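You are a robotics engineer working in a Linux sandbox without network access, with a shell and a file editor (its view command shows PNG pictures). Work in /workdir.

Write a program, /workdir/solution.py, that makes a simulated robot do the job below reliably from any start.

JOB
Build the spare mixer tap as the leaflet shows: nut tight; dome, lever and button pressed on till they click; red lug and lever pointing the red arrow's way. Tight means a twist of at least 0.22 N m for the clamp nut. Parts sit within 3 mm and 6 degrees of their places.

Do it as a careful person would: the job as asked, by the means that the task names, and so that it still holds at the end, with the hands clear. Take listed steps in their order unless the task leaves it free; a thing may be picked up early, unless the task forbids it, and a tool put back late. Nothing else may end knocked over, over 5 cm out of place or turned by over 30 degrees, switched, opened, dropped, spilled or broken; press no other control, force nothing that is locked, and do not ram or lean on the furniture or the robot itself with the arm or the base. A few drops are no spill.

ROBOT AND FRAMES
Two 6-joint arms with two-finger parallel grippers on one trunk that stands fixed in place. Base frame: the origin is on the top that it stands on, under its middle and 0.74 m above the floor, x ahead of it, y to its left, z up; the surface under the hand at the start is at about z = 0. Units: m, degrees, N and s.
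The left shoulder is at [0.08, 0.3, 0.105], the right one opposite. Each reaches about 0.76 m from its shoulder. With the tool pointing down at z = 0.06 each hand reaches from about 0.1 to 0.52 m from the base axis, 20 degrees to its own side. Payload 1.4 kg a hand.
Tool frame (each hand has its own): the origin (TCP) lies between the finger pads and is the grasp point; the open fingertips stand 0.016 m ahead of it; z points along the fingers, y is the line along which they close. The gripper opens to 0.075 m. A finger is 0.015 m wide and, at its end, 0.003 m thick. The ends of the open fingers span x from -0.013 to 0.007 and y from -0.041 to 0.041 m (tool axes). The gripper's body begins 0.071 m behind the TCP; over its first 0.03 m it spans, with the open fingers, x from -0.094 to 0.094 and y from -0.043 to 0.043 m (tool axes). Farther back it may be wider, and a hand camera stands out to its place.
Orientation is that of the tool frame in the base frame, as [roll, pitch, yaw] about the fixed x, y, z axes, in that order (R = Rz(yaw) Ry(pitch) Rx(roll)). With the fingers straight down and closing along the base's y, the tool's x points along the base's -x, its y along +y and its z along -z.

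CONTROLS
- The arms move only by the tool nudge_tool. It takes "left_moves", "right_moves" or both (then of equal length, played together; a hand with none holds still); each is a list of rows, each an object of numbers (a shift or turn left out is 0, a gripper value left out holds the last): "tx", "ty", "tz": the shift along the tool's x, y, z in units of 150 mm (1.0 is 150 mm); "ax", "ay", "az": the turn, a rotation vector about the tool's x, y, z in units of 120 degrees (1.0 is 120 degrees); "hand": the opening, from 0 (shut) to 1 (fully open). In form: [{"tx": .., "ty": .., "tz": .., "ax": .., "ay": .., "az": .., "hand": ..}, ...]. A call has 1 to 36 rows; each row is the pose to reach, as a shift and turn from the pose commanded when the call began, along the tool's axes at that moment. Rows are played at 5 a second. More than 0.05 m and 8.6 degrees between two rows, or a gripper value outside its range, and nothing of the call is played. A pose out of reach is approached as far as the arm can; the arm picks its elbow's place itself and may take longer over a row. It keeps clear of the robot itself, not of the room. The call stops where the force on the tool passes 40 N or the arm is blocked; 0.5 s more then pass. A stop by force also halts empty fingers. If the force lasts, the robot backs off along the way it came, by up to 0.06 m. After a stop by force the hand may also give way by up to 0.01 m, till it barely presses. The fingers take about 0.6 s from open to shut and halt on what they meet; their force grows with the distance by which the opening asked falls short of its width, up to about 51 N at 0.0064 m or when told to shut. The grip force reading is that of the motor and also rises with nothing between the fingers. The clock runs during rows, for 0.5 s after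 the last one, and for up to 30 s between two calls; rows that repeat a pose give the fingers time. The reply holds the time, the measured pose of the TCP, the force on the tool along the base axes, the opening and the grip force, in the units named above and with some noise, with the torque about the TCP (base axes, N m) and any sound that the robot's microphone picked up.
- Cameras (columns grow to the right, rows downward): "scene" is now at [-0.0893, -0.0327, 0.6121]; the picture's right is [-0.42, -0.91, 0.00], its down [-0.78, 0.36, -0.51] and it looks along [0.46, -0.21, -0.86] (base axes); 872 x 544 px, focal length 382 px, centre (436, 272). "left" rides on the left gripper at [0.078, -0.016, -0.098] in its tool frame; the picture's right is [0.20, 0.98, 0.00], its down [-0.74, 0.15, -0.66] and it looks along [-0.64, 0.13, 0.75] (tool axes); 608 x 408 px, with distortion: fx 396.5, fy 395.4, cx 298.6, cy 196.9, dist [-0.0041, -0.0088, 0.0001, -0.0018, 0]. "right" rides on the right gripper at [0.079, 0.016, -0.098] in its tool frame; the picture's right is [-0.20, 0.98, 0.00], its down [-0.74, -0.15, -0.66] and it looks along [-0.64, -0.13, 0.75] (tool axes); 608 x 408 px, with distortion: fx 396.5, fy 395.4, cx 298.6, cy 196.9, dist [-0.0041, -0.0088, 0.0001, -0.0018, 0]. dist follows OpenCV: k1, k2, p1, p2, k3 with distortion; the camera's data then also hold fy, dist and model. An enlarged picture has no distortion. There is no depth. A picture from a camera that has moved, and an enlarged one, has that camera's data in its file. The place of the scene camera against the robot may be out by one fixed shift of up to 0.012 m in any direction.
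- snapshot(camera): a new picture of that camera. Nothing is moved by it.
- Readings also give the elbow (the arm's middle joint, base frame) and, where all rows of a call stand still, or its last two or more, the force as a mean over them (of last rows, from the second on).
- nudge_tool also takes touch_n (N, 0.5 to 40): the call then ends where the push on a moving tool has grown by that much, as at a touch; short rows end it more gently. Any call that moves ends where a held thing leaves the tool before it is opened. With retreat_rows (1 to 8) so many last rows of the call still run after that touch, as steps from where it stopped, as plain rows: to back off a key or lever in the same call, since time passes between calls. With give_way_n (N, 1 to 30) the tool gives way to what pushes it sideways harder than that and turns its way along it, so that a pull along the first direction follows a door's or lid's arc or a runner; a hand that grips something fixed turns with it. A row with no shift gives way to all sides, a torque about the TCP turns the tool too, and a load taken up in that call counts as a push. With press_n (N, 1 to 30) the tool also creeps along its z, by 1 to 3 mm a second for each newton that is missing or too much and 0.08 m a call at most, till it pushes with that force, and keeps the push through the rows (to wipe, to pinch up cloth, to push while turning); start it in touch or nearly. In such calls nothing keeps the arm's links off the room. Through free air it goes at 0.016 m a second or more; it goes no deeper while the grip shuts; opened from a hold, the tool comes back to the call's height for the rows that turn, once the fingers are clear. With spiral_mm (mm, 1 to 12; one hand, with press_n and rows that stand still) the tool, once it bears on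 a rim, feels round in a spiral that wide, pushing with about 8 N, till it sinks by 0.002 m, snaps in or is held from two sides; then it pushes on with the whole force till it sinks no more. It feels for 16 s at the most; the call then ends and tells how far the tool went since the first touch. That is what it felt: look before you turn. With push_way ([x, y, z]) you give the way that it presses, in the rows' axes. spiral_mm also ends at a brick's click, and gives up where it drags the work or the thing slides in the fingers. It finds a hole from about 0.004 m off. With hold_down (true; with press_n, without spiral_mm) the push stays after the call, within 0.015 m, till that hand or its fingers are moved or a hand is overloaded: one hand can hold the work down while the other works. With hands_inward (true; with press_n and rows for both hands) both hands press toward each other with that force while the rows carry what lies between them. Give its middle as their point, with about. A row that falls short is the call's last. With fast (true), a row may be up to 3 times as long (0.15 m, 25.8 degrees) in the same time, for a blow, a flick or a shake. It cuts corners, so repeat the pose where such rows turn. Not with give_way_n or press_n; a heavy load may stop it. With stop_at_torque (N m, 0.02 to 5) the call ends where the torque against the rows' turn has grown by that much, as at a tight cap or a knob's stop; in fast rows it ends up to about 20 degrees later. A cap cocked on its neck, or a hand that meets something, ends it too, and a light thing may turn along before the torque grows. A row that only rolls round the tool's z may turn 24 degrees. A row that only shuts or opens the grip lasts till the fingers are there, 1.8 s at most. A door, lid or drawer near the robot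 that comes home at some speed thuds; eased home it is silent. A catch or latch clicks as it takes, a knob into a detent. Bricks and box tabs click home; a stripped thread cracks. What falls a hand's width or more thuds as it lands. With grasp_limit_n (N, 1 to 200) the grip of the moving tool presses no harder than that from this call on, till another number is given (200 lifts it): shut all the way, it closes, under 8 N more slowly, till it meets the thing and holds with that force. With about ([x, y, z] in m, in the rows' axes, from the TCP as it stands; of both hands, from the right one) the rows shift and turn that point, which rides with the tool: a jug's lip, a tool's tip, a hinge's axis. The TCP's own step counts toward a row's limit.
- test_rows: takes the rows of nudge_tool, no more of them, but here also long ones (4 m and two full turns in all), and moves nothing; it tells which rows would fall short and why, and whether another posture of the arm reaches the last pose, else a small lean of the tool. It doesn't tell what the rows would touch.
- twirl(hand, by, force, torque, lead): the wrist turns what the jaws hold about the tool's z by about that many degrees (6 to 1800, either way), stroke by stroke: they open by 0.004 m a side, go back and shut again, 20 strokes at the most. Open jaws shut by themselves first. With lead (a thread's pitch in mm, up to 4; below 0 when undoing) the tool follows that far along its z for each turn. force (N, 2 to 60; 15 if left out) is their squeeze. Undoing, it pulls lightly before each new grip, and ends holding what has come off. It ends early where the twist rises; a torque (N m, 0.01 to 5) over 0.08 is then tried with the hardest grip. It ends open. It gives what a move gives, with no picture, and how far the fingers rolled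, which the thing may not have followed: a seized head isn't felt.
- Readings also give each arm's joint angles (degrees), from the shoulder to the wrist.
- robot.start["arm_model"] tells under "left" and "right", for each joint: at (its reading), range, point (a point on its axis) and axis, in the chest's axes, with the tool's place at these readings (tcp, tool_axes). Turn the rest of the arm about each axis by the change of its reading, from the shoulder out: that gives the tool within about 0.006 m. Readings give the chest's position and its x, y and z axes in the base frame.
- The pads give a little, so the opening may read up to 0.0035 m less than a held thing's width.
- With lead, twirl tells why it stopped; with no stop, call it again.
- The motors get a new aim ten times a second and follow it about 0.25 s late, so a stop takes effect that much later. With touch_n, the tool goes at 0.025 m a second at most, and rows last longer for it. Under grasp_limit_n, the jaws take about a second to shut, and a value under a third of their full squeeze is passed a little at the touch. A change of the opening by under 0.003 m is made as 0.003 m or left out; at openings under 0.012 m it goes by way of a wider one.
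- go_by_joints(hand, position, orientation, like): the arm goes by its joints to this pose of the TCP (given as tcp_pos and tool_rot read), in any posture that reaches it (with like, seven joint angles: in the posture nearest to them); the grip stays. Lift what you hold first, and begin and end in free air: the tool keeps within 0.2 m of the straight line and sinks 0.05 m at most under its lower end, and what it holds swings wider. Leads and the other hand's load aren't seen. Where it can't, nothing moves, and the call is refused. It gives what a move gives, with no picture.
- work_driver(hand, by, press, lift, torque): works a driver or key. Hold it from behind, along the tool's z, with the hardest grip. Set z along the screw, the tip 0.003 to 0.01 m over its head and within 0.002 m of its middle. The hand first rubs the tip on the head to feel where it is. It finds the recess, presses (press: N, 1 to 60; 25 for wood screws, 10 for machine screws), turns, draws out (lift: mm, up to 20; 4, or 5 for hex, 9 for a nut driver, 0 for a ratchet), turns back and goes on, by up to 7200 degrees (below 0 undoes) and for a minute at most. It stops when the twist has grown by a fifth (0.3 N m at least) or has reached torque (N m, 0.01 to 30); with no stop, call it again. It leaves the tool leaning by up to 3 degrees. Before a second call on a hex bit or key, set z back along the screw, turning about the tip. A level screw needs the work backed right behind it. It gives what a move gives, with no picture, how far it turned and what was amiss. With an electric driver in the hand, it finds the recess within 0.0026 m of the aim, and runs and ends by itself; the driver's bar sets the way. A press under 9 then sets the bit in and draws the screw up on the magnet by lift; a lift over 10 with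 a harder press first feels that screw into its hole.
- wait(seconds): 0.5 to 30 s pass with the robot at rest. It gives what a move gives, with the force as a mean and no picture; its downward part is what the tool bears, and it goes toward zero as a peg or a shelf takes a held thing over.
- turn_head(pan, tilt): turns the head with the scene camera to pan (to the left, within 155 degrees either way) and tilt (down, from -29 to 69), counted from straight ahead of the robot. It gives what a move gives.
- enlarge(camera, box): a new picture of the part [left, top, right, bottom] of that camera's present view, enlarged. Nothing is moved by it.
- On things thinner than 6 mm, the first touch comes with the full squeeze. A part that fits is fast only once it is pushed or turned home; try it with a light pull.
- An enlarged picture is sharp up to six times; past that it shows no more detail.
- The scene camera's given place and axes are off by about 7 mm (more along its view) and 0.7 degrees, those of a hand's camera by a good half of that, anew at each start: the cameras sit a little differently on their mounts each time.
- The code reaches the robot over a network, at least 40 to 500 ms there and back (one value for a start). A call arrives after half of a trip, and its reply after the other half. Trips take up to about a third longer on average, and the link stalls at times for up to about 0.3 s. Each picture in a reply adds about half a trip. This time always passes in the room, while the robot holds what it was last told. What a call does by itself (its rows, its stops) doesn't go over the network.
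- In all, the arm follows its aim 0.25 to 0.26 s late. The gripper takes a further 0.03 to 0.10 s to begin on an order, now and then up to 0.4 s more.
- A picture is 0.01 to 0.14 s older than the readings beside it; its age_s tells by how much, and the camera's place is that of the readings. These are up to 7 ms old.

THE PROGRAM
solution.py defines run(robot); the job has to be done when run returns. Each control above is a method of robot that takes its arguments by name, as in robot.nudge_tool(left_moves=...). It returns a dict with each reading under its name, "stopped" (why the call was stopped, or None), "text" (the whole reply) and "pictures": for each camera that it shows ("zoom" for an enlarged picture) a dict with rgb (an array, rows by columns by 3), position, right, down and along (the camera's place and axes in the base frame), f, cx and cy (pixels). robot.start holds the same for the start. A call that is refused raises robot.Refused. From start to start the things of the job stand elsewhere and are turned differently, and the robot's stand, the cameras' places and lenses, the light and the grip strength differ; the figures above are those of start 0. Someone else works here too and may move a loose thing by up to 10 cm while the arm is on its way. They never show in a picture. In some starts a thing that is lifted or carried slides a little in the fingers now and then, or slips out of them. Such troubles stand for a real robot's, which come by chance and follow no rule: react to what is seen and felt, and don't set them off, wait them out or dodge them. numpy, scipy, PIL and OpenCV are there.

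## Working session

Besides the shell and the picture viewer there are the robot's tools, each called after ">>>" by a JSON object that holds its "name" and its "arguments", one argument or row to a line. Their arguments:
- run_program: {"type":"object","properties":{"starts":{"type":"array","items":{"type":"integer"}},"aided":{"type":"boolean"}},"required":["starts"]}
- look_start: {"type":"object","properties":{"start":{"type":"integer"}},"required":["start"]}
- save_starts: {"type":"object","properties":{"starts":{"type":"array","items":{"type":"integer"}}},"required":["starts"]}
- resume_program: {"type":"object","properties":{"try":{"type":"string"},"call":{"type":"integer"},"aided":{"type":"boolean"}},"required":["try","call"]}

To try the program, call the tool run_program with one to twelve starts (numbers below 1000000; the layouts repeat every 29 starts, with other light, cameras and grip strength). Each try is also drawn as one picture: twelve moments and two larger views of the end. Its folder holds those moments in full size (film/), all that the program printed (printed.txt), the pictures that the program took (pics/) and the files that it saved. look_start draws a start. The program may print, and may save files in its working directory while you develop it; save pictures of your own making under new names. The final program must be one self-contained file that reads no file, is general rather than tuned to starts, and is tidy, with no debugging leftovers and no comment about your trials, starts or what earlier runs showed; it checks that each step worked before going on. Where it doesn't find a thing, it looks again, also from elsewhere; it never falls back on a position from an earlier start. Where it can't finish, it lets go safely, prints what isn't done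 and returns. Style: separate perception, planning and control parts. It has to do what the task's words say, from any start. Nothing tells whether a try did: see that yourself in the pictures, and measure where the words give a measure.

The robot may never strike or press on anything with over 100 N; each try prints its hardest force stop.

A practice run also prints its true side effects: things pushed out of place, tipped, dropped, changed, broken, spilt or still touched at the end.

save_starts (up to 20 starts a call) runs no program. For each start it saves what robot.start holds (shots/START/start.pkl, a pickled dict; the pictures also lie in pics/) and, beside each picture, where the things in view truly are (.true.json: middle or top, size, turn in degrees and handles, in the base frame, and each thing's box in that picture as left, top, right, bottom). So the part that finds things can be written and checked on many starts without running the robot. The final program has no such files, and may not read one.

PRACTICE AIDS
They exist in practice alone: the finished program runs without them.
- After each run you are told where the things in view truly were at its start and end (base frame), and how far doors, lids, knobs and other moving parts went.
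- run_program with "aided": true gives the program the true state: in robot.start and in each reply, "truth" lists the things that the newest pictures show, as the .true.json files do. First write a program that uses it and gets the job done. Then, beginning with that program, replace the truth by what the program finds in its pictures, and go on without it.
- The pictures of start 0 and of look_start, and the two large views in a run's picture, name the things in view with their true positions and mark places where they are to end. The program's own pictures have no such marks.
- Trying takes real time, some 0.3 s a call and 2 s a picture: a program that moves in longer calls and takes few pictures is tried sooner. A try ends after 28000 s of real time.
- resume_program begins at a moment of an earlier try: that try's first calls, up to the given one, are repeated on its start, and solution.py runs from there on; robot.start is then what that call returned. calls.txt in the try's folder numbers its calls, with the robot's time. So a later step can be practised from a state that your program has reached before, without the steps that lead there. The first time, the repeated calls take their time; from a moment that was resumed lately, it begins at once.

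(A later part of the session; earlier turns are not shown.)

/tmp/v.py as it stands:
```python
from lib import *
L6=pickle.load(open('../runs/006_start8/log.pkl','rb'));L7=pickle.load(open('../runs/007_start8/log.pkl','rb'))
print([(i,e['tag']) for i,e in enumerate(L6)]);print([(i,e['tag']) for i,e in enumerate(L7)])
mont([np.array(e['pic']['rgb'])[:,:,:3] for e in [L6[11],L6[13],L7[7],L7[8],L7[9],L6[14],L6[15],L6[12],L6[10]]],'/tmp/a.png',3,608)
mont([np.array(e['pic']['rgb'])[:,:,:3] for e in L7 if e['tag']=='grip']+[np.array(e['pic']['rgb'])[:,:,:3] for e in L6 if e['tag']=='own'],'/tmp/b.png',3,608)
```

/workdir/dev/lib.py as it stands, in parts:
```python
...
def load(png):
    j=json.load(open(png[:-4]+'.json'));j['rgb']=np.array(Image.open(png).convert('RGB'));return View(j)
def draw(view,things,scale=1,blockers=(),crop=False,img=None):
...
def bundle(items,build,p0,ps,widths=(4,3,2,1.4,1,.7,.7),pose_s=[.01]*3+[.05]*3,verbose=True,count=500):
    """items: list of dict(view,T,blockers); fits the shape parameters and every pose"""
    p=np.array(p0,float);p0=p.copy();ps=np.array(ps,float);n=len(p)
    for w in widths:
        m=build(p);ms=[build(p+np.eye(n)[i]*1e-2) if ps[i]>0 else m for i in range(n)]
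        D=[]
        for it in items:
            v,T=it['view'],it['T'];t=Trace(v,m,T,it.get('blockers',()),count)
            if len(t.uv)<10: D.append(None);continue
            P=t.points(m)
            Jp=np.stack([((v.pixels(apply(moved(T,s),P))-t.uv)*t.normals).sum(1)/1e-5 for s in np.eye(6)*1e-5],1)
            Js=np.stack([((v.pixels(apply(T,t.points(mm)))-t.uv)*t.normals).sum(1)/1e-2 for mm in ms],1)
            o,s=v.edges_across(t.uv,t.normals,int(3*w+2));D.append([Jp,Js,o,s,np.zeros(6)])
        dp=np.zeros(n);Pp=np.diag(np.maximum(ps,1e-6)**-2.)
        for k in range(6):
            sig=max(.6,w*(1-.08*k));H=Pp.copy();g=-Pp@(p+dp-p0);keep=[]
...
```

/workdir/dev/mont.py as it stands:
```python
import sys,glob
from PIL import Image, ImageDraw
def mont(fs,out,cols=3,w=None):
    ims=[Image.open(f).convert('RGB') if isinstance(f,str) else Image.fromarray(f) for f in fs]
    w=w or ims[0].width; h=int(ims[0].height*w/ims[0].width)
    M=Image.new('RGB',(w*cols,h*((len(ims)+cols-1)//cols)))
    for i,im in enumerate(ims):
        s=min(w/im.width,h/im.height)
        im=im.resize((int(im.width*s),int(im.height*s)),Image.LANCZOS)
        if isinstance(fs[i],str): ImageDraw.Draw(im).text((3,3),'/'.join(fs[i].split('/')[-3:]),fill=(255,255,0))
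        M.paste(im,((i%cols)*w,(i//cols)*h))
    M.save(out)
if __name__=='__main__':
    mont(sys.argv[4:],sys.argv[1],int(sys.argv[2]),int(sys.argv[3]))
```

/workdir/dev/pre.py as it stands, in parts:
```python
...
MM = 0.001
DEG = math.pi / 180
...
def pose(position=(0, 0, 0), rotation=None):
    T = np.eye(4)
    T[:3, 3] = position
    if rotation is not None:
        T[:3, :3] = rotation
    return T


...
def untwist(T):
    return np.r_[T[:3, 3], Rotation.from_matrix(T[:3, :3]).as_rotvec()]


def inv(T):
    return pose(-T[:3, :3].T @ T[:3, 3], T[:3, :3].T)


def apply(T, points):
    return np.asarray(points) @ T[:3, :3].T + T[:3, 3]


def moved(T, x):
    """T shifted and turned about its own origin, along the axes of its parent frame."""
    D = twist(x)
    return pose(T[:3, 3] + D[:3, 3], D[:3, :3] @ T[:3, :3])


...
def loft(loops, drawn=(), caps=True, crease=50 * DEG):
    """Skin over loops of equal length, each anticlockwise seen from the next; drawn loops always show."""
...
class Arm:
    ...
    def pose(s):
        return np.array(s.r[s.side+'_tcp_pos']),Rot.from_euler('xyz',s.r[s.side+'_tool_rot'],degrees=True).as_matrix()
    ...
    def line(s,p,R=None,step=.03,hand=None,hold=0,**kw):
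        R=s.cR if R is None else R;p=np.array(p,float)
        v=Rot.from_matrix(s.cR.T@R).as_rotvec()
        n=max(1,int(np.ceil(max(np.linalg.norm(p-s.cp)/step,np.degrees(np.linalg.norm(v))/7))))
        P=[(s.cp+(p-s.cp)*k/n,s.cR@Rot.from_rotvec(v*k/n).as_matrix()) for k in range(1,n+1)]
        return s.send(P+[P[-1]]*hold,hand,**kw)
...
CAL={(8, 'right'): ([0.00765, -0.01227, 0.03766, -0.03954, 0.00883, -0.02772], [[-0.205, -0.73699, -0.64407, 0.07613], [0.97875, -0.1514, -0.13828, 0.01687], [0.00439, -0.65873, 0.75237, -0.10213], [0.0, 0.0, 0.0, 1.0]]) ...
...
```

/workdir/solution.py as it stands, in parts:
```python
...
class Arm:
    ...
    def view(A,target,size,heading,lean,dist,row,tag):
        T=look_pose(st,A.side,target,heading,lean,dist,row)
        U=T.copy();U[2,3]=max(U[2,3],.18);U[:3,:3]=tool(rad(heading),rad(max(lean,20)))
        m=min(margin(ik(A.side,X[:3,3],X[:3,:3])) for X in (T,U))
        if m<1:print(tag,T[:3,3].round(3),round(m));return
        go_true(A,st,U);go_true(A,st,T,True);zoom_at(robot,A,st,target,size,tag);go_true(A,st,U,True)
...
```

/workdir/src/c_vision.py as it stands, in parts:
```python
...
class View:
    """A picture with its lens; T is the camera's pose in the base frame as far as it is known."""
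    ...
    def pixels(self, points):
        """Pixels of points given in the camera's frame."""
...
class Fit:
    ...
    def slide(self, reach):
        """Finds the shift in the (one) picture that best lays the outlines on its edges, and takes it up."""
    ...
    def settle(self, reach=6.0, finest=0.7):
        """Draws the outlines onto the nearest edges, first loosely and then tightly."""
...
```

View /tmp/a.png

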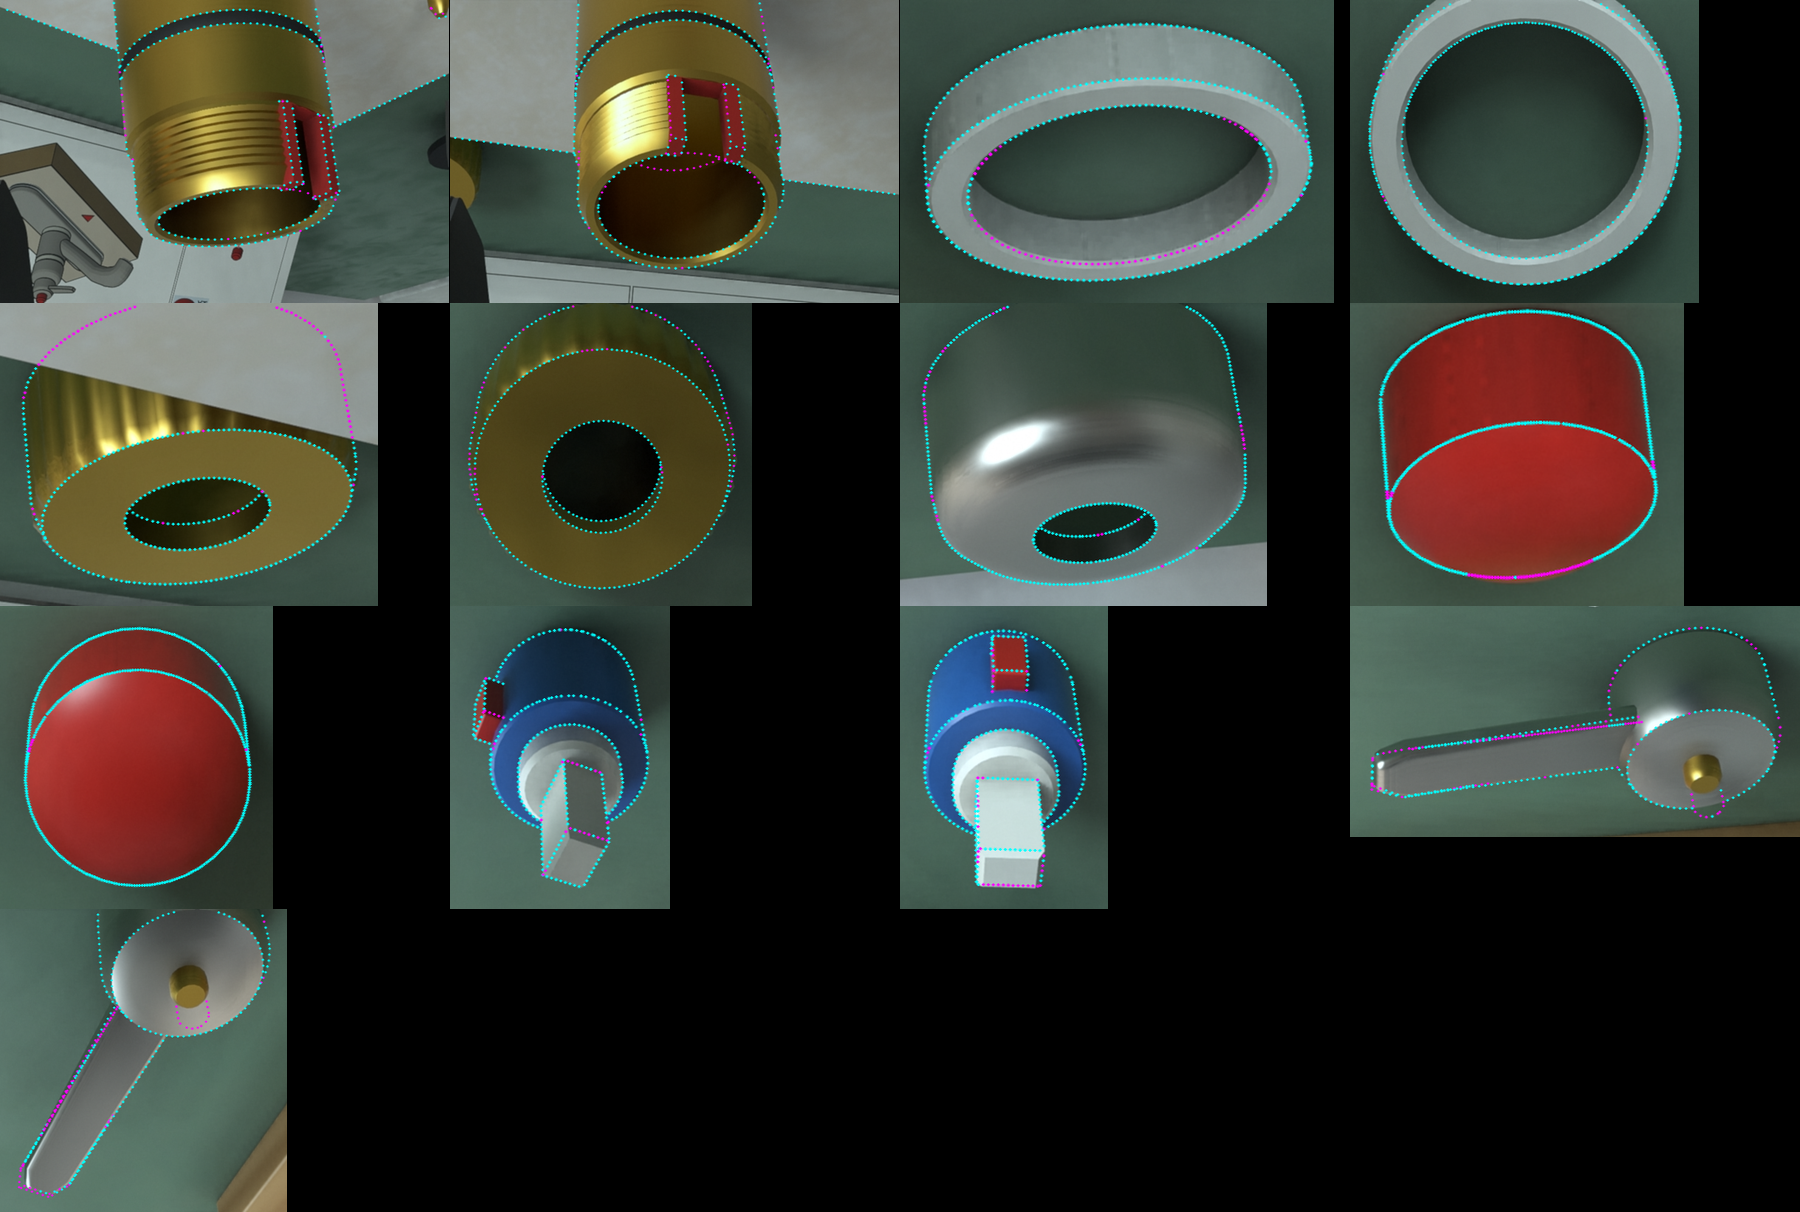

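View /tmp/b.png

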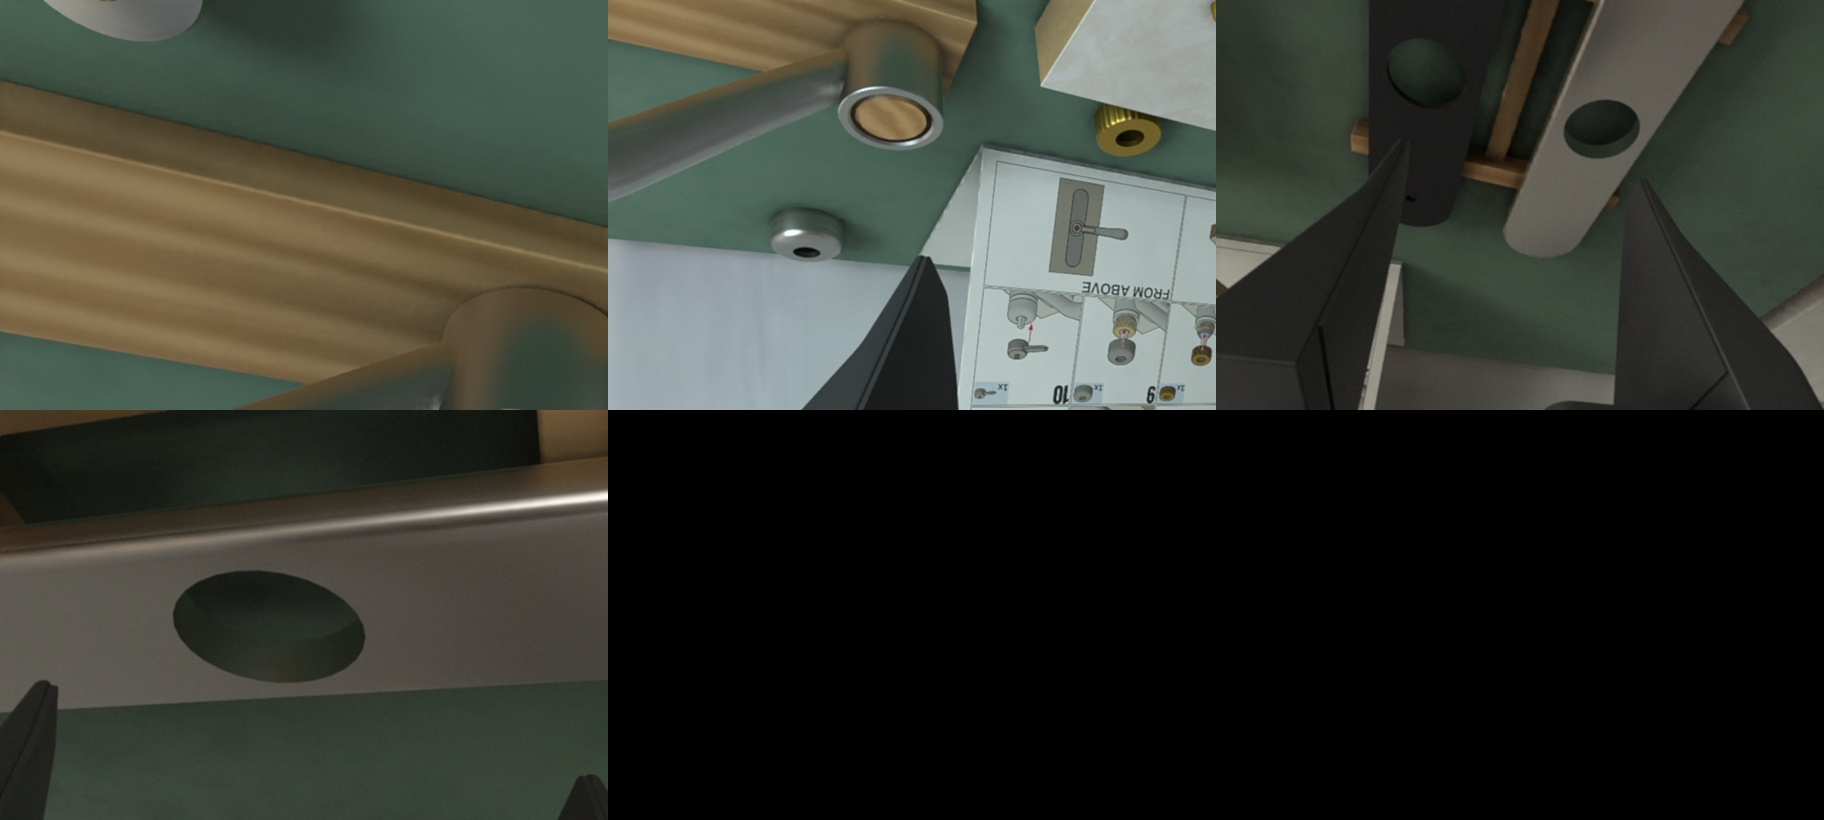

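```bash
cd /workdir/dev; echo $PYTHONPATH; cp /tmp/v.py v.py; python3 v.py
```

```text
[(0, 'post'), (1, 'post'), (2, 'post'), (3, 'post'), (4, 'nut'), (5, 'nut'), (6, 'dome'), (7, 'ring'), (8, 'ring'), (9, 'button'), (10, 'button'), (11, 'lever'), (12, 'lever'), (13, 'spout'), (14, 'plates'), (15, 'plates'), (16, 'grip'), (17, 'own'), (18, 'grip'), (19, 'own'), (20, 'grip'), (21, 'grip'), (22, 'grip'), (23, 'grip')]
[(0, 'button'), (1, 'button'), (2, 'cart'), (3, 'cart'), (4, 'lever'), (5, 'lever'), (6, 'lever'), (7, 'spout'), (8, 'spout'), (9, 'spout'), (10, 'grip'), (11, 'grip'), (12, 'grip'), (13, 'grip'), (14, 'grip'), (15, 'grip'), (16, 'stiff'), (17, 'stiff'), (18, 'stiff'), (19, 'stiff'), (20, 'stiff'), (21, 'stiff'), (22, 'stiff'), (23, 'stiff'), (24, 'stiff'), (25, 'stiff'), (26, 'stiff'), (27, 'stiff'), (28, 'stiff'), (29, 'stiff'), (30, 'stiff'), (31, 'stiff'), (32, 'stiff'), (33, 'stiff'), (34, 'stiff'), (35, 'stiff'), (36, 'stiff'), (37, 'stiff'), (38, 'stiff'), (39, 'stiff'), (40, 'self'), (41, 'self'), (42, 'self'), (43, 'self'), (44, 'self'), (45, 'self'), (46, 'self'), (47, 'self'), (48, 'self'), (49, 'self'), (50, 'self'), (51, 'self'), (52, 'self'), (53, 'self'), (54, 'self'), (55, 'self'), (56, 'self'), (57, 'self'), (58, 'self'), (59, 'self'), (60, 'self'), (61, 'self'), (62, 'self'), (63, 'self'), (64, 'self'), (65, 'self'), (66, 'self'), (67, 'self'), (68, 'self'), (69, 'self'), (70, 'self'), (71, 'self'), (72, 'self'), (73, 'self'), (74, 'self'), (75, 'self'), (76, 'self'), (77, 'self'), (78, 'self'), (79, 'self'), (80, 'self'), (81, 'self'), (82, 'self'), (83, 'self'), (84, 'self'), (85, 'self')]
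```

View /tmp/a.png

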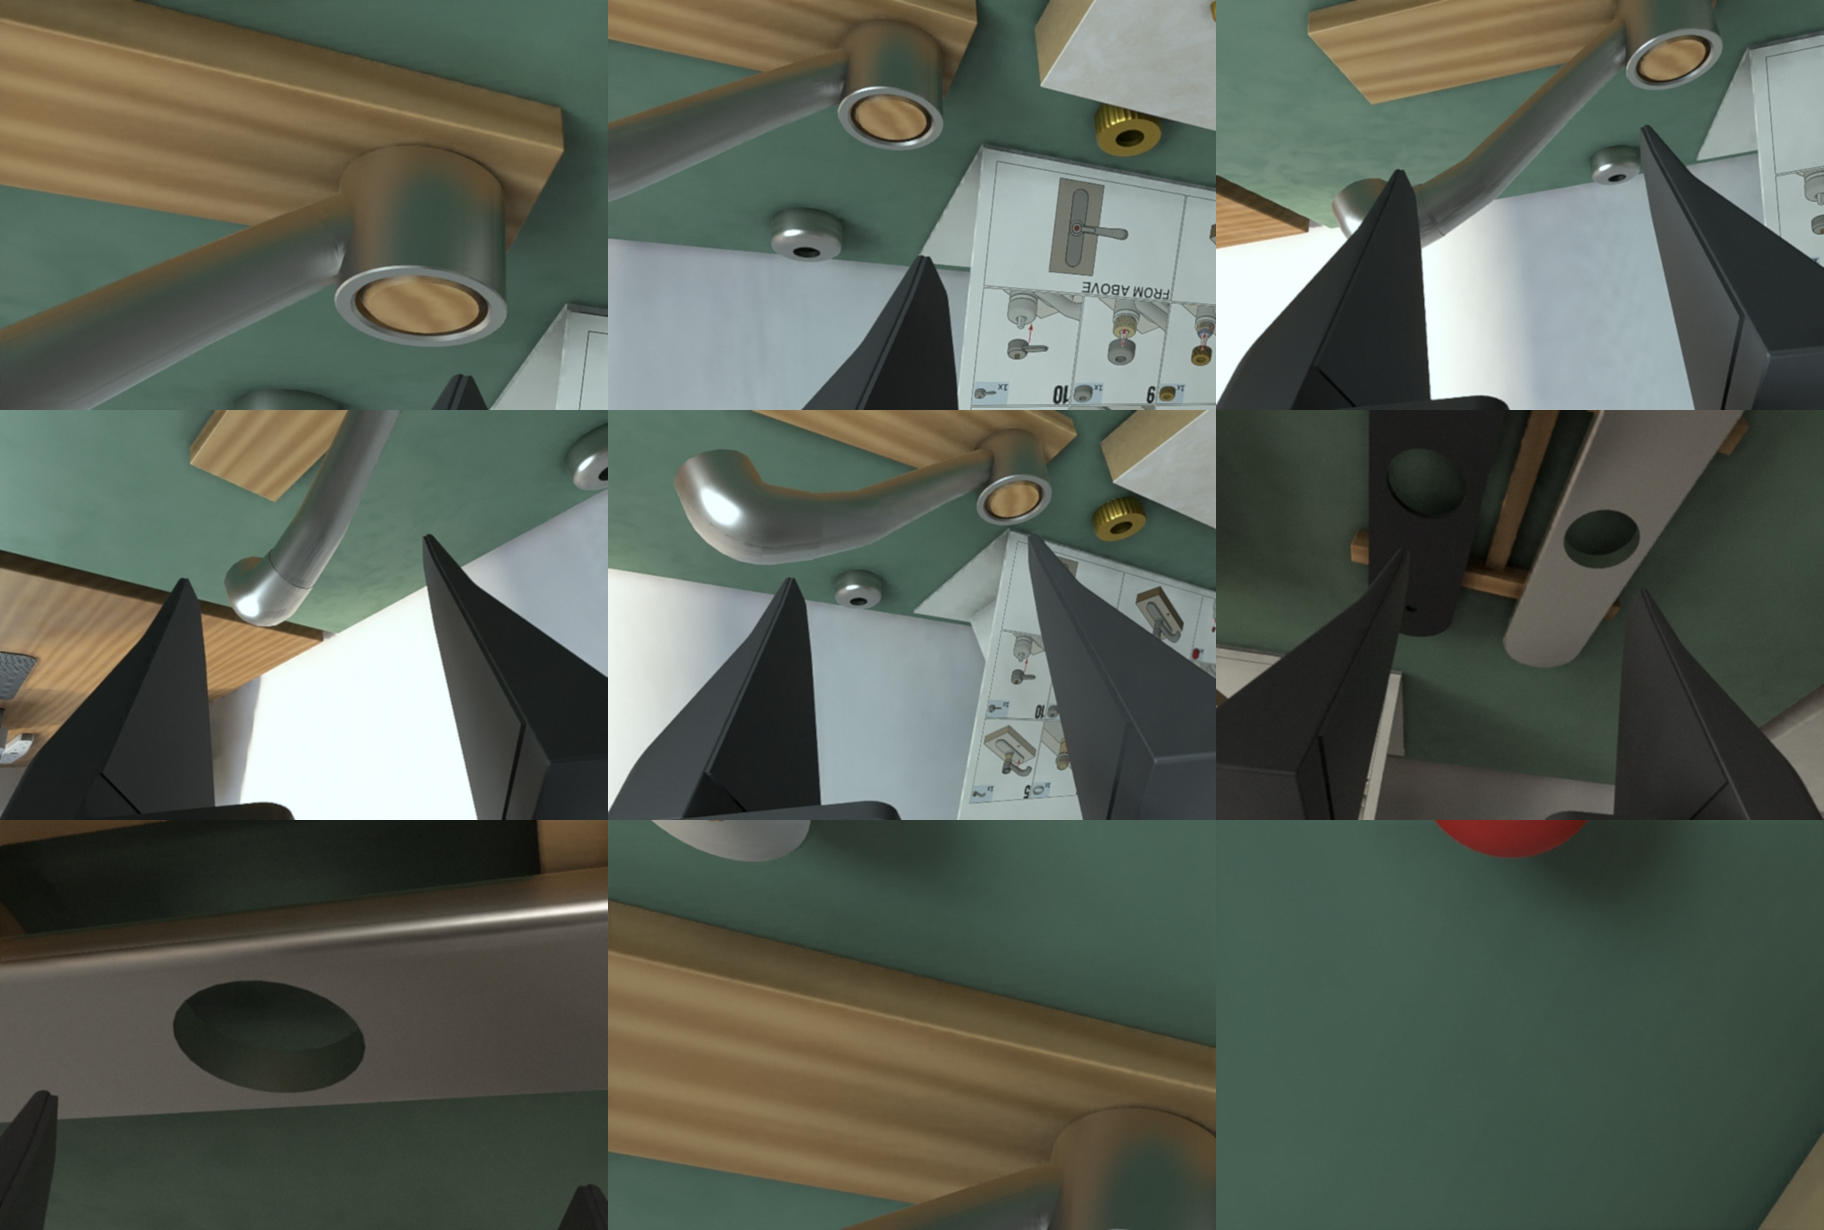

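View /tmp/b.png

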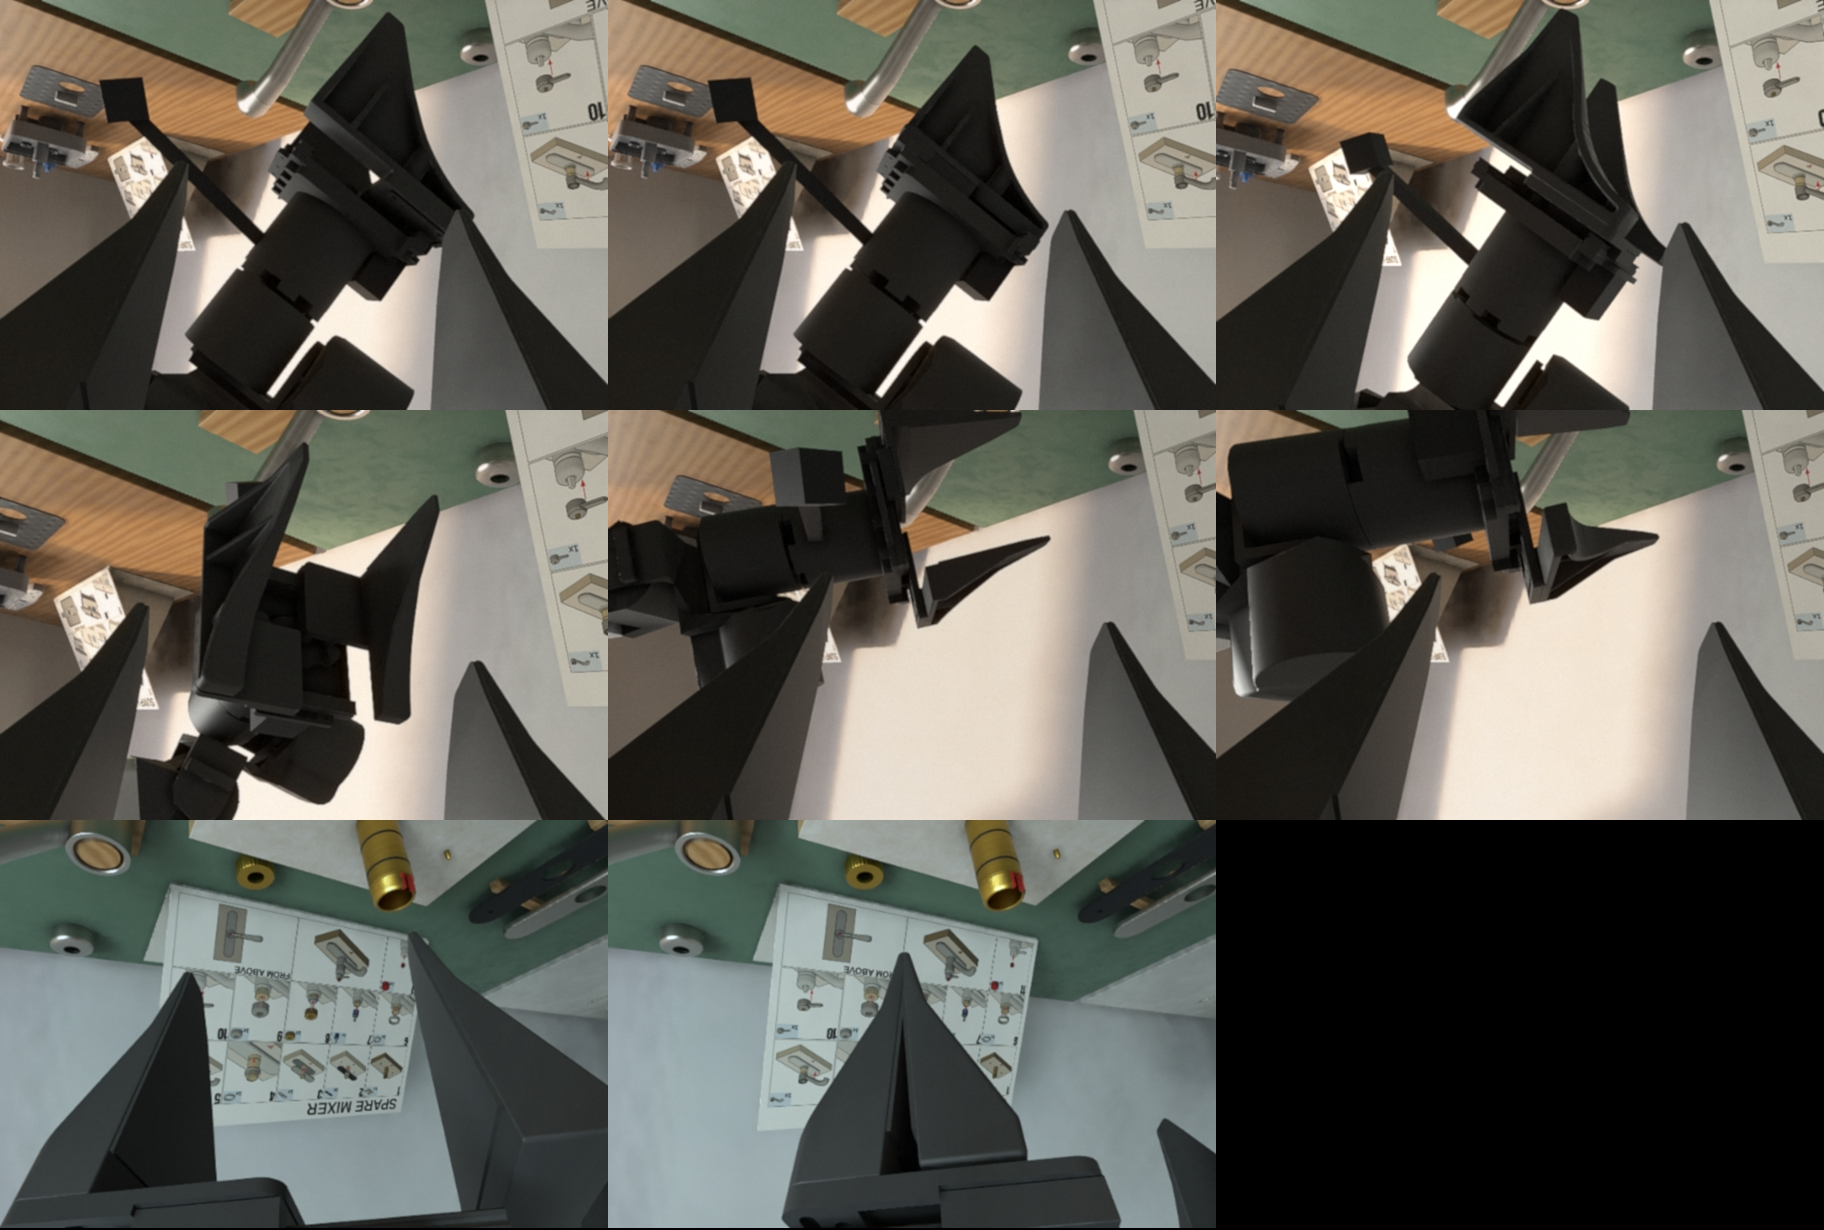

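```bash
cd /workdir/dev; cat >> lib.py <<'E'
def rectify(view,T,x0,x1,y0,y1,px=4,grid=10,gain=1):
    """picture warped onto the plane z=0 of pose T (camera frame), mm ranges; x right, y up"""
    xs=np.arange(x0,x1,1/px);ys=np.arange(y1,y0,-1/px);X,Y=np.meshgrid(xs,ys)
    uv=view.pixels(apply(T,np.stack([X,Y,0*X],-1)*MM)).astype(np.float32)
    im=cv2.remap(view.rgb,uv,None,cv2.INTER_CUBIC)
    if gain!=1: im=(255*(im/255.)**(1/gain)).astype(np.uint8)
    o=im.copy()
    for g in range(int(np.ceil(x0/grid))*grid,int(x1),grid):
        cv2.line(o,(int((g-x0)*px),0),(int((g-x0)*px),im.shape[0]),(255,0,0) if g==0 else (0,255,255),1)
    for g in range(int(np.ceil(y0/grid))*grid,int(y1),grid):
        cv2.line(o,(0,int((y1-g)*px)),(im.shape[1],int((y1-g)*px)),(255,0,0) if g==0 else (0,255,255),1)
    im=cv2.addWeighted(im,.7,o,.3,0)
    for g in range(int(np.ceil(x0/grid/2))*grid*2,int(x1),grid*2): cv2.putText(im,str(g),(int((g-x0)*px)+1,12),0,.4,(255,255,0),1)
    for g in range(int(np.ceil(y0/grid/2))*grid*2,int(y1),grid*2): cv2.putText(im,str(g),(1,int((y1-g)*px)-1),0,.4,(255,255,0),1)
    return im
E
cat > v.py <<'E'
from lib import *
L7=pickle.load(open('../runs/007_start8/log.pkl','rb'))
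G=[e for e in L7 if e['tag']=='grip']
for e in G:
    T=inv(e['C'])@e['other'];print(apply(inv(T),[0,0,0]),e['r']['right_opening'],e.keys())
XZ=pose((0,0,0),np.array([[1,0,0],[0,0,-1],[0,1,0]]))
YZ=pose((0,0,0),np.array([[0,0,1],[1,0,0],[0,1,0]]))
ims=[]
e=G[1];ims.append(rectify(View(e['pic']),inv(e['C'])@e['other']@XZ,-120,110,-200,30,3.5,gain=2.2))
e=G[4];ims.append(rectify(View(e['pic']),inv(e['C'])@e['other']@YZ,-115,115,-200,30,3.5,gain=2.2))
mont(ims,'/tmp/a.png',2)
E
python3 v.py
```

```text
[-0.0135  0.2916 -0.1627] 0.075 dict_keys(['tag', 'pic', 'C', 'side', 'r', 'other', 'r2'])
[-0.0137  0.2914 -0.1615] 0.075 dict_keys(['tag', 'pic', 'C', 'side', 'r', 'other', 'r2'])
[-0.1672  0.2785 -0.0742] 0.075 dict_keys(['tag', 'pic', 'C', 'side', 'r', 'other', 'r2'])
[-0.2277  0.1432  0.1974] 0.075 dict_keys(['tag', 'pic', 'C', 'side', 'r', 'other', 'r2'])
[ 0.2963  0.122  -0.0904] 0.075 dict_keys(['tag', 'pic', 'C', 'side', 'r', 'other', 'r2'])
[-0.298  -0.1215 -0.0905] 0.075 dict_keys(['tag', 'pic', 'C', 'side', 'r', 'other', 'r2'])
```

View /tmp/a.png

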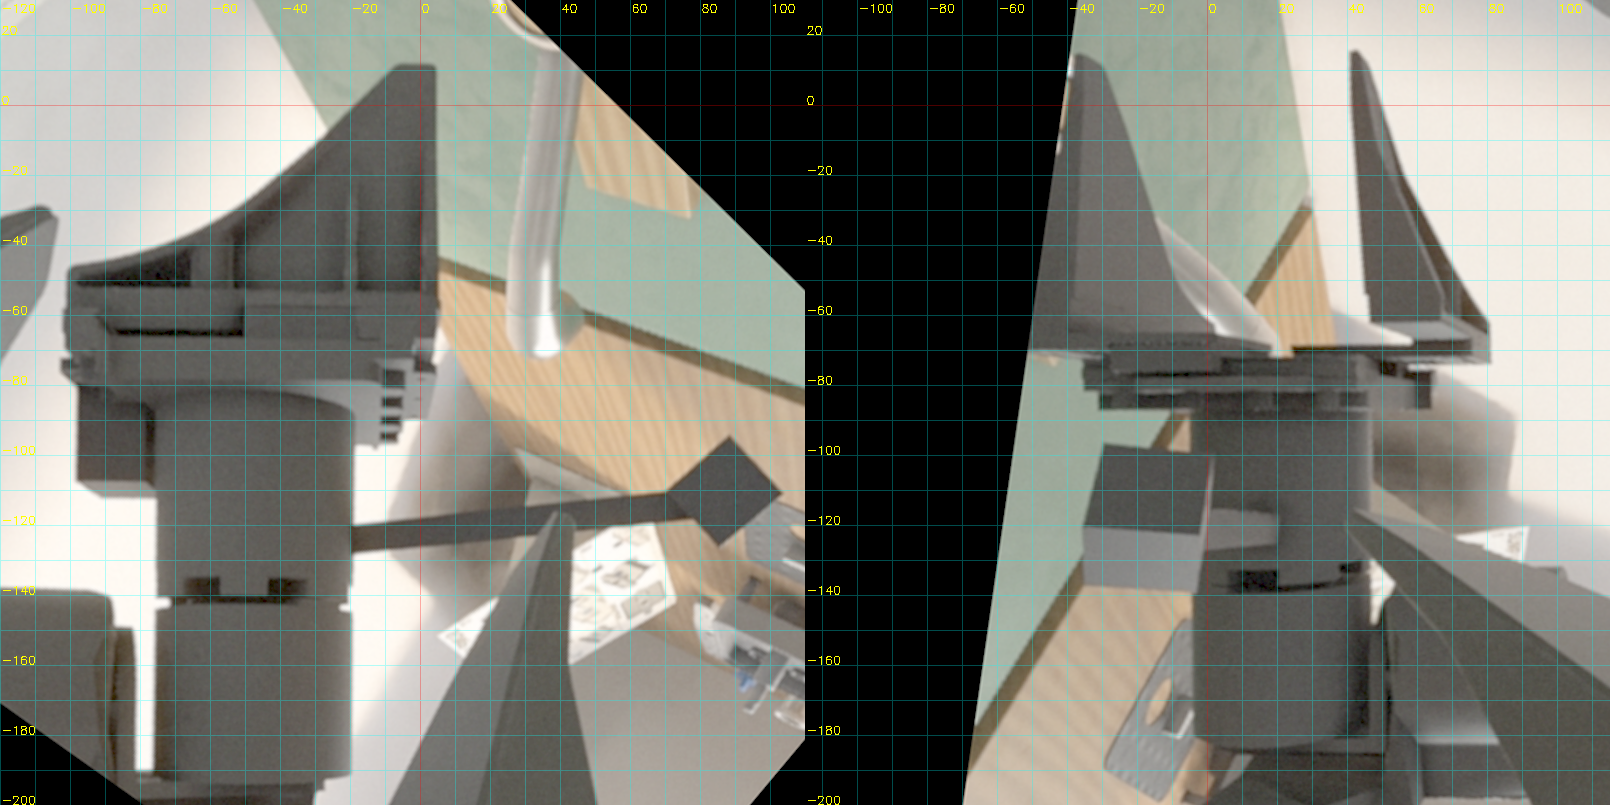

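```bash
cd /workdir/dev; cat > fing.py <<'E'
from lib import *
exec(open('cal.txt').read())
L6=pickle.load(open('../runs/006_start8/log.pkl','rb'));L7=pickle.load(open('../runs/007_start8/log.pkl','rb'))
ZS=[-58,-42,-34,-24,-12,0,8,16]
def finger(p,s,op):
    back=p[0:8];th=p[8:16];fr=p[16];frb=p[17];inn=p[18:20];tip=p[20]
    loops=[]
    for k,z in enumerate(ZS):
        if k==7:z=tip
        f=fr+(frb-fr)*(16-z)/74
        y0=op/2+p[21]+(inn[0] if k==0 else inn[1] if k==1 else 0)*1
        l=np.array([(back[k],y0,z),(f,y0,z),(f,op/2+th[k],z),(back[k],op/2+th[k],z)])
        if s<0:l=(l*(1,-1,1))[::-1]
        loops.append(l*MM)
    return loft(loops)
def both(op): return lambda p:finger(p,1,op)+finger(p,-1,op)
p0=np.array([-94,-94,-68,-51,-35,-20,-12,-4.5, 29,23,20,15,10,7,5,3, 7,7,0,0,16,0.])
items=[]
for e in L7:
    if e['tag']=='grip':
        items.append(dict(view=View(e['pic']),T=inv(e['C'])@e['other'],op=e['r2']['right_opening']*1e3,own=0))
for e in L6:
    if e['tag']=='own':
        v=View(e['pic']);print(e['r']['right_opening'],e.keys())
        items.append(dict(view=v,T=inv(np.array(CAL[8,'right'][1])),op=e['r']['right_opening']*1e3,own=1))
ALL=pickle.load(open('/tmp/board_all.pkl','rb'))
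for st in ALL:
    for side in('right','left'):
        I=[i for i in ALL[st] if i['e']['side']==side]
        for i in (I[3],I[12]):
            items.append(dict(view=i['view'],T=inv(np.array(CAL[st,side][1])),op=i['e']['r'][side+'_opening']*1e3,own=1))
print([i['op'] for i in items])
if __name__=='__main__':
  mont([draw(i['view'],[(both(i['op'])(p0),i['T'])]) for i in [items[k] for k in (0,1,3,4,6,7,8,10,14)]],'/tmp/a.png',3,608)
E
python3 fing.py
```

```text
0.075 dict_keys(['tag', 'pic', 'side', 'r'])
0.0 dict_keys(['tag', 'pic', 'side', 'r'])
[75.0, 0.0, 75.0, 75.0, 75.0, 75.0, 75.0, 0.0, 75.0, 75.0, 75.0, 75.0, 75.0, 75.0, 75.0, 75.0, 75.0, 75.0, 75.0, 75.0]
```

View /tmp/a.png

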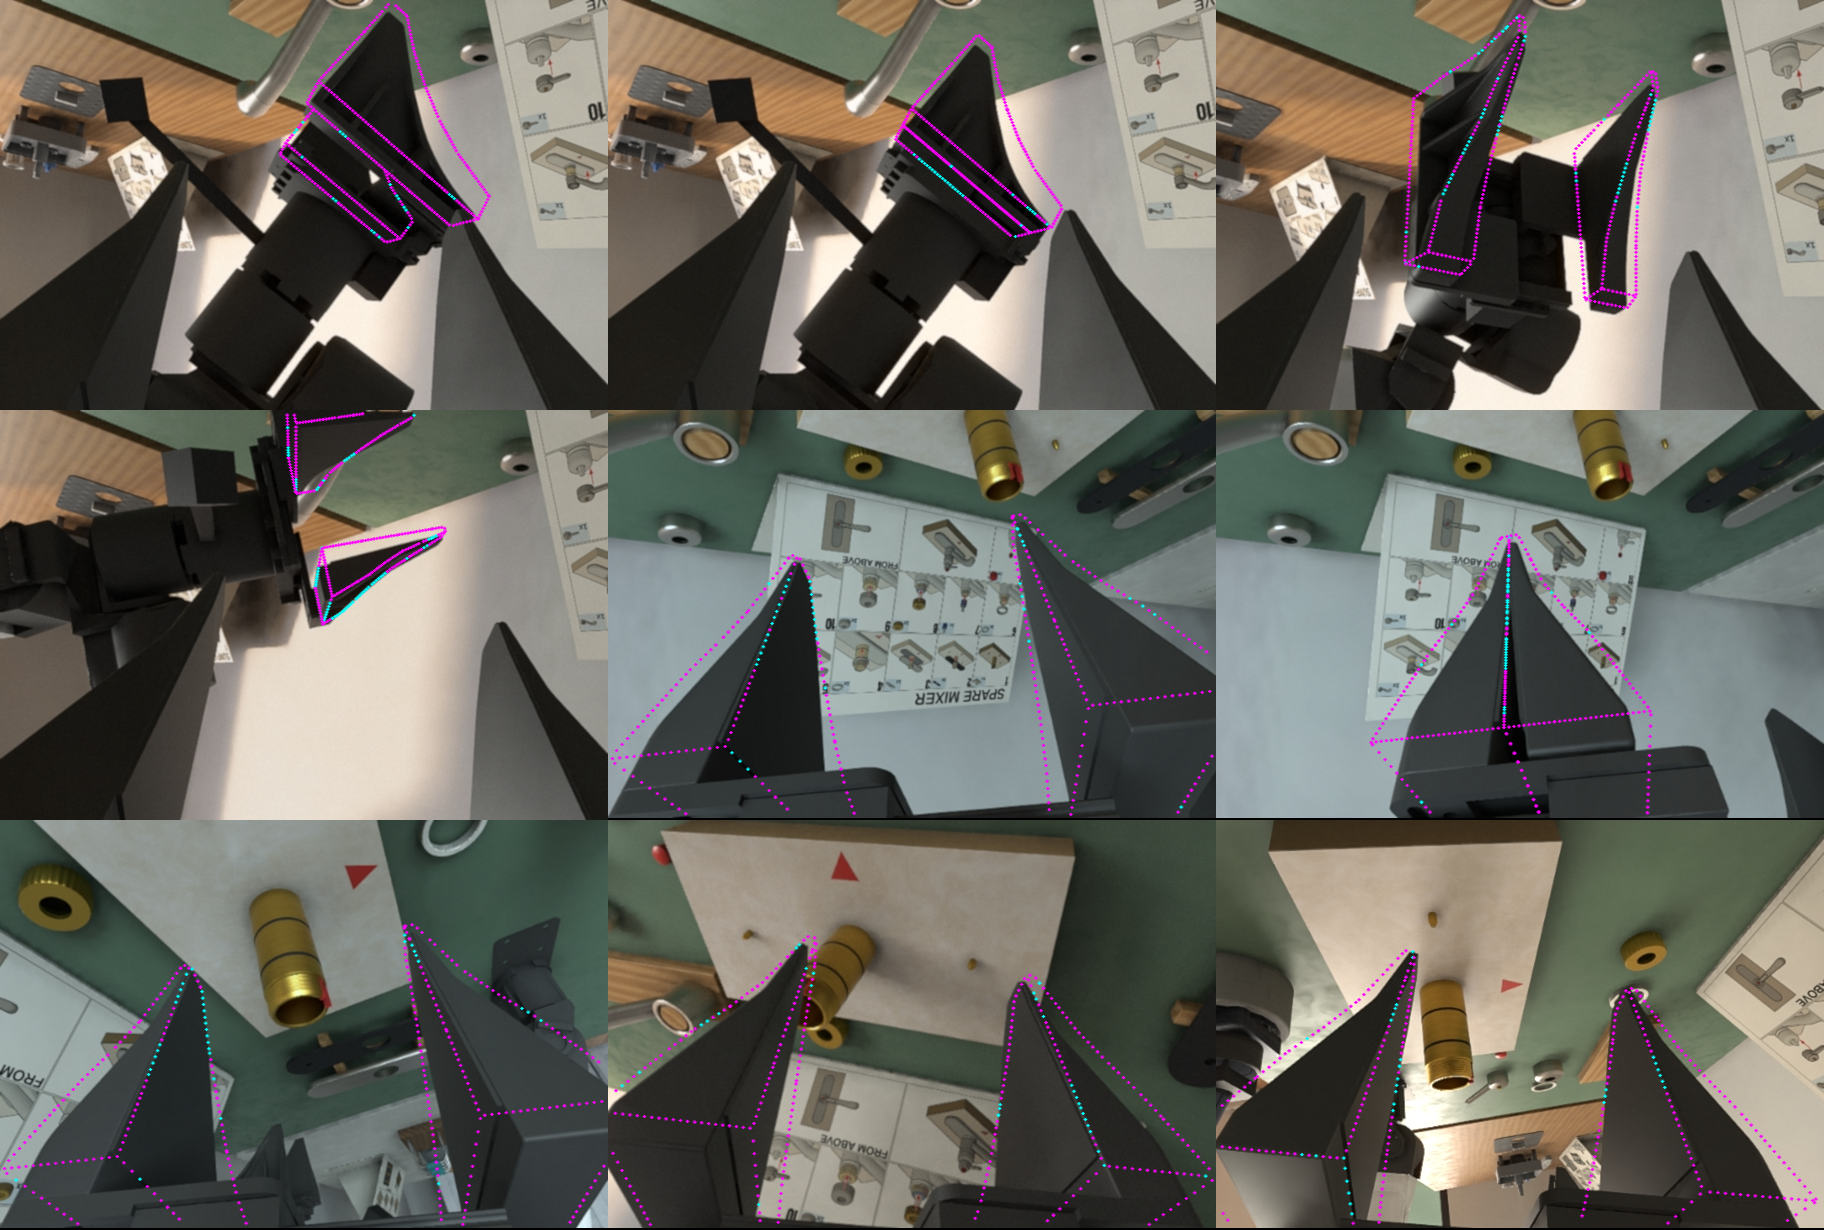

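```bash
cd /workdir/dev; python3 - <<'E'
s=open('lib.py').read()
s=s.replace("""        m=build(p);ms=[build(p+np.eye(n)[i]*1e-2) if ps[i]>0 else m for i in range(n)]
        D=[]
        for it in items:
""","""        D=[];cache={}
        for it in items:
            key=it.get('op');bb=build if key is None else build(key)
            if key not in cache:
                m=bb(p);cache[key]=m,[bb(p+np.eye(n)[i]*1e-2) if ps[i]>0 else m for i in range(n)]
            m,ms=cache[key]
""")
open('lib.py','w').write(s)
E
cat > fing2.py <<'E'
from fing import *
ZS=[-62,-46,-36,-24,-12,-2,8,15]
def finger(p,s,op):
    back=p[0:8];th=p[8:16];fr=p[16];frb=p[17];inn=p[18:21];tip=p[21];base=p[22]
    loops=[]
    for k,z in enumerate(ZS):
        if k==7:z=tip
        if k==0:z=base
        f=fr+(frb-fr)*(16-z)/78
        y0=op/2+inn[0]+inn[1]*max(0,-12-z)/50
        y1=op/2+inn[2]*max(0,-12-z)/50
        l=np.array([(back[k],y1,z),(f,y0,z),(f,op/2+th[k],z),(back[k],min(op/2+th[k],y1+(th[k] if k>4 else 10)),z)])
        if s<0:l=(l*(1,-1,1))[::-1]
        loops.append(l*MM)
    return loft(loops)
def both(op): return lambda p:finger(p,1,op)+finger(p,-1,op)
p0=np.array([-94,-90,-66,-48,-33,-22,-12,-4.5, 26,20,16,12,8,5.5,3.8,2.5, 6,6,0,2.5,0,14.5,-62.])
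ps=np.r_[[3]*8,[2]*8,2,2,.3,1,1,2,3]
for i in items:
    i['T0']=i['T'];v=i['view'];m=both(i['op'])(p0);T0=i['T']
    f=Fit(lambda x:[(v,m,moved(T0,x))],[.002]*3+[.003]*3).slide(14).settle(8)
    i['T']=moved(T0,f.x);i['s']=[.002]*3+[.002]*3
p=bundle(items,both,p0,ps,widths=(5,4,3,3,2,2,1.4,1.4,1,1,.7))
for i in items: print((untwist(inv(i['T0'])@i['T'])*np.r_[[1e3]*3,[1/DEG]*3]).round(1))
pickle.dump(p,open('/tmp/fp.pkl','wb'))
mont([draw(i['view'],[(both(i['op'])(p),i['T'])]) for i in [items[k] for k in (0,1,3,4,6,7,8,10,14)]],'/tmp/a.png',3,608)
E
python3 fing2.py
```

```text
0.075 dict_keys(['tag', 'pic', 'side', 'r'])
0.0 dict_keys(['tag', 'pic', 'side', 'r'])
[75.0, 0.0, 75.0, 75.0, 75.0, 75.0, 75.0, 0.0, 75.0, 75.0, 75.0, 75.0, 75.0, 75.0, 75.0, 75.0, 75.0, 75.0, 75.0, 75.0]
p [-96.26 -93.94 -61.02 -44.55 -30.79 -24.08 -16.29  -5.18  26.42  22.29  18.2   13.38   8.39   5.7    4.25   1.97   5.91   6.58   0.14   4.6    6.44  19.85 -58.27] 
 sd [0.44 0.43 0.48 0.42 0.42 0.42 0.42 0.44 0.09 0.06 0.06 0.06 0.06 0.06 0.06 0.08 0.4  0.4  0.03 0.04 0.08 0.12 0.09] 
 support [0.54 0.49 0.56 0.54 0.71 0.62 0.78 0.66 0.69 0.72 0.67 0.72 0.67 0.69 0.7  0.75 0.69 0.73 0.76 0.34]
[-1.6  0.8 -8.8  0.3  1.2 -0.4]
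[-1.5 -4.5 -6.2  0.5  1.  -0.1]
[ 3.4 -8.2 -5.4 -0.9 -0.8 -0.4]
[-4.9 -1.  -6.3 -0.6  0.2 -0.1]
[-1.1  4.6 -4.6  0.5  1.   0.6]
[-3.2 -5.4 -5.2 -0.4 -0.8 -0.4]
[ 0.5  0.6 -6.7  0.3 -0.2 -0.1]
[ 0.2  0.8 -7.5  0.5 -0.2  0.2]
[ 0.3  0.8 -6.2  0.3 -0.2  0.2]
[ 0.5  0.6 -6.8  0.3 -0.2 -0.1]
[-0.8 -2.5 -5.2 -0.1 -0.5  0. ]
[-0.7 -2.5 -5.4 -0.1 -0.3  0.1]
[ -0.5   3.1 -10.3   0.5  -0.5  -0.4]
[ -0.5   3.  -10.3   0.5  -0.5  -0.5]
[-1.2  0.3  0.4 -0.2  0.1 -0. ]
[-1.1  0.3  0.2 -0.1 -0.2  0.2]
[ 0.2  0.4 -4.9  0.3 -0.2  0. ]
[ 0.2  0.4 -4.9  0.3 -0.2  0. ]
[  1.2  -3.6 -12.3  -0.8  -0.4  -0.7]
[-0.3 -3.9 -3.2 -0.1  0.2  0.2]
```

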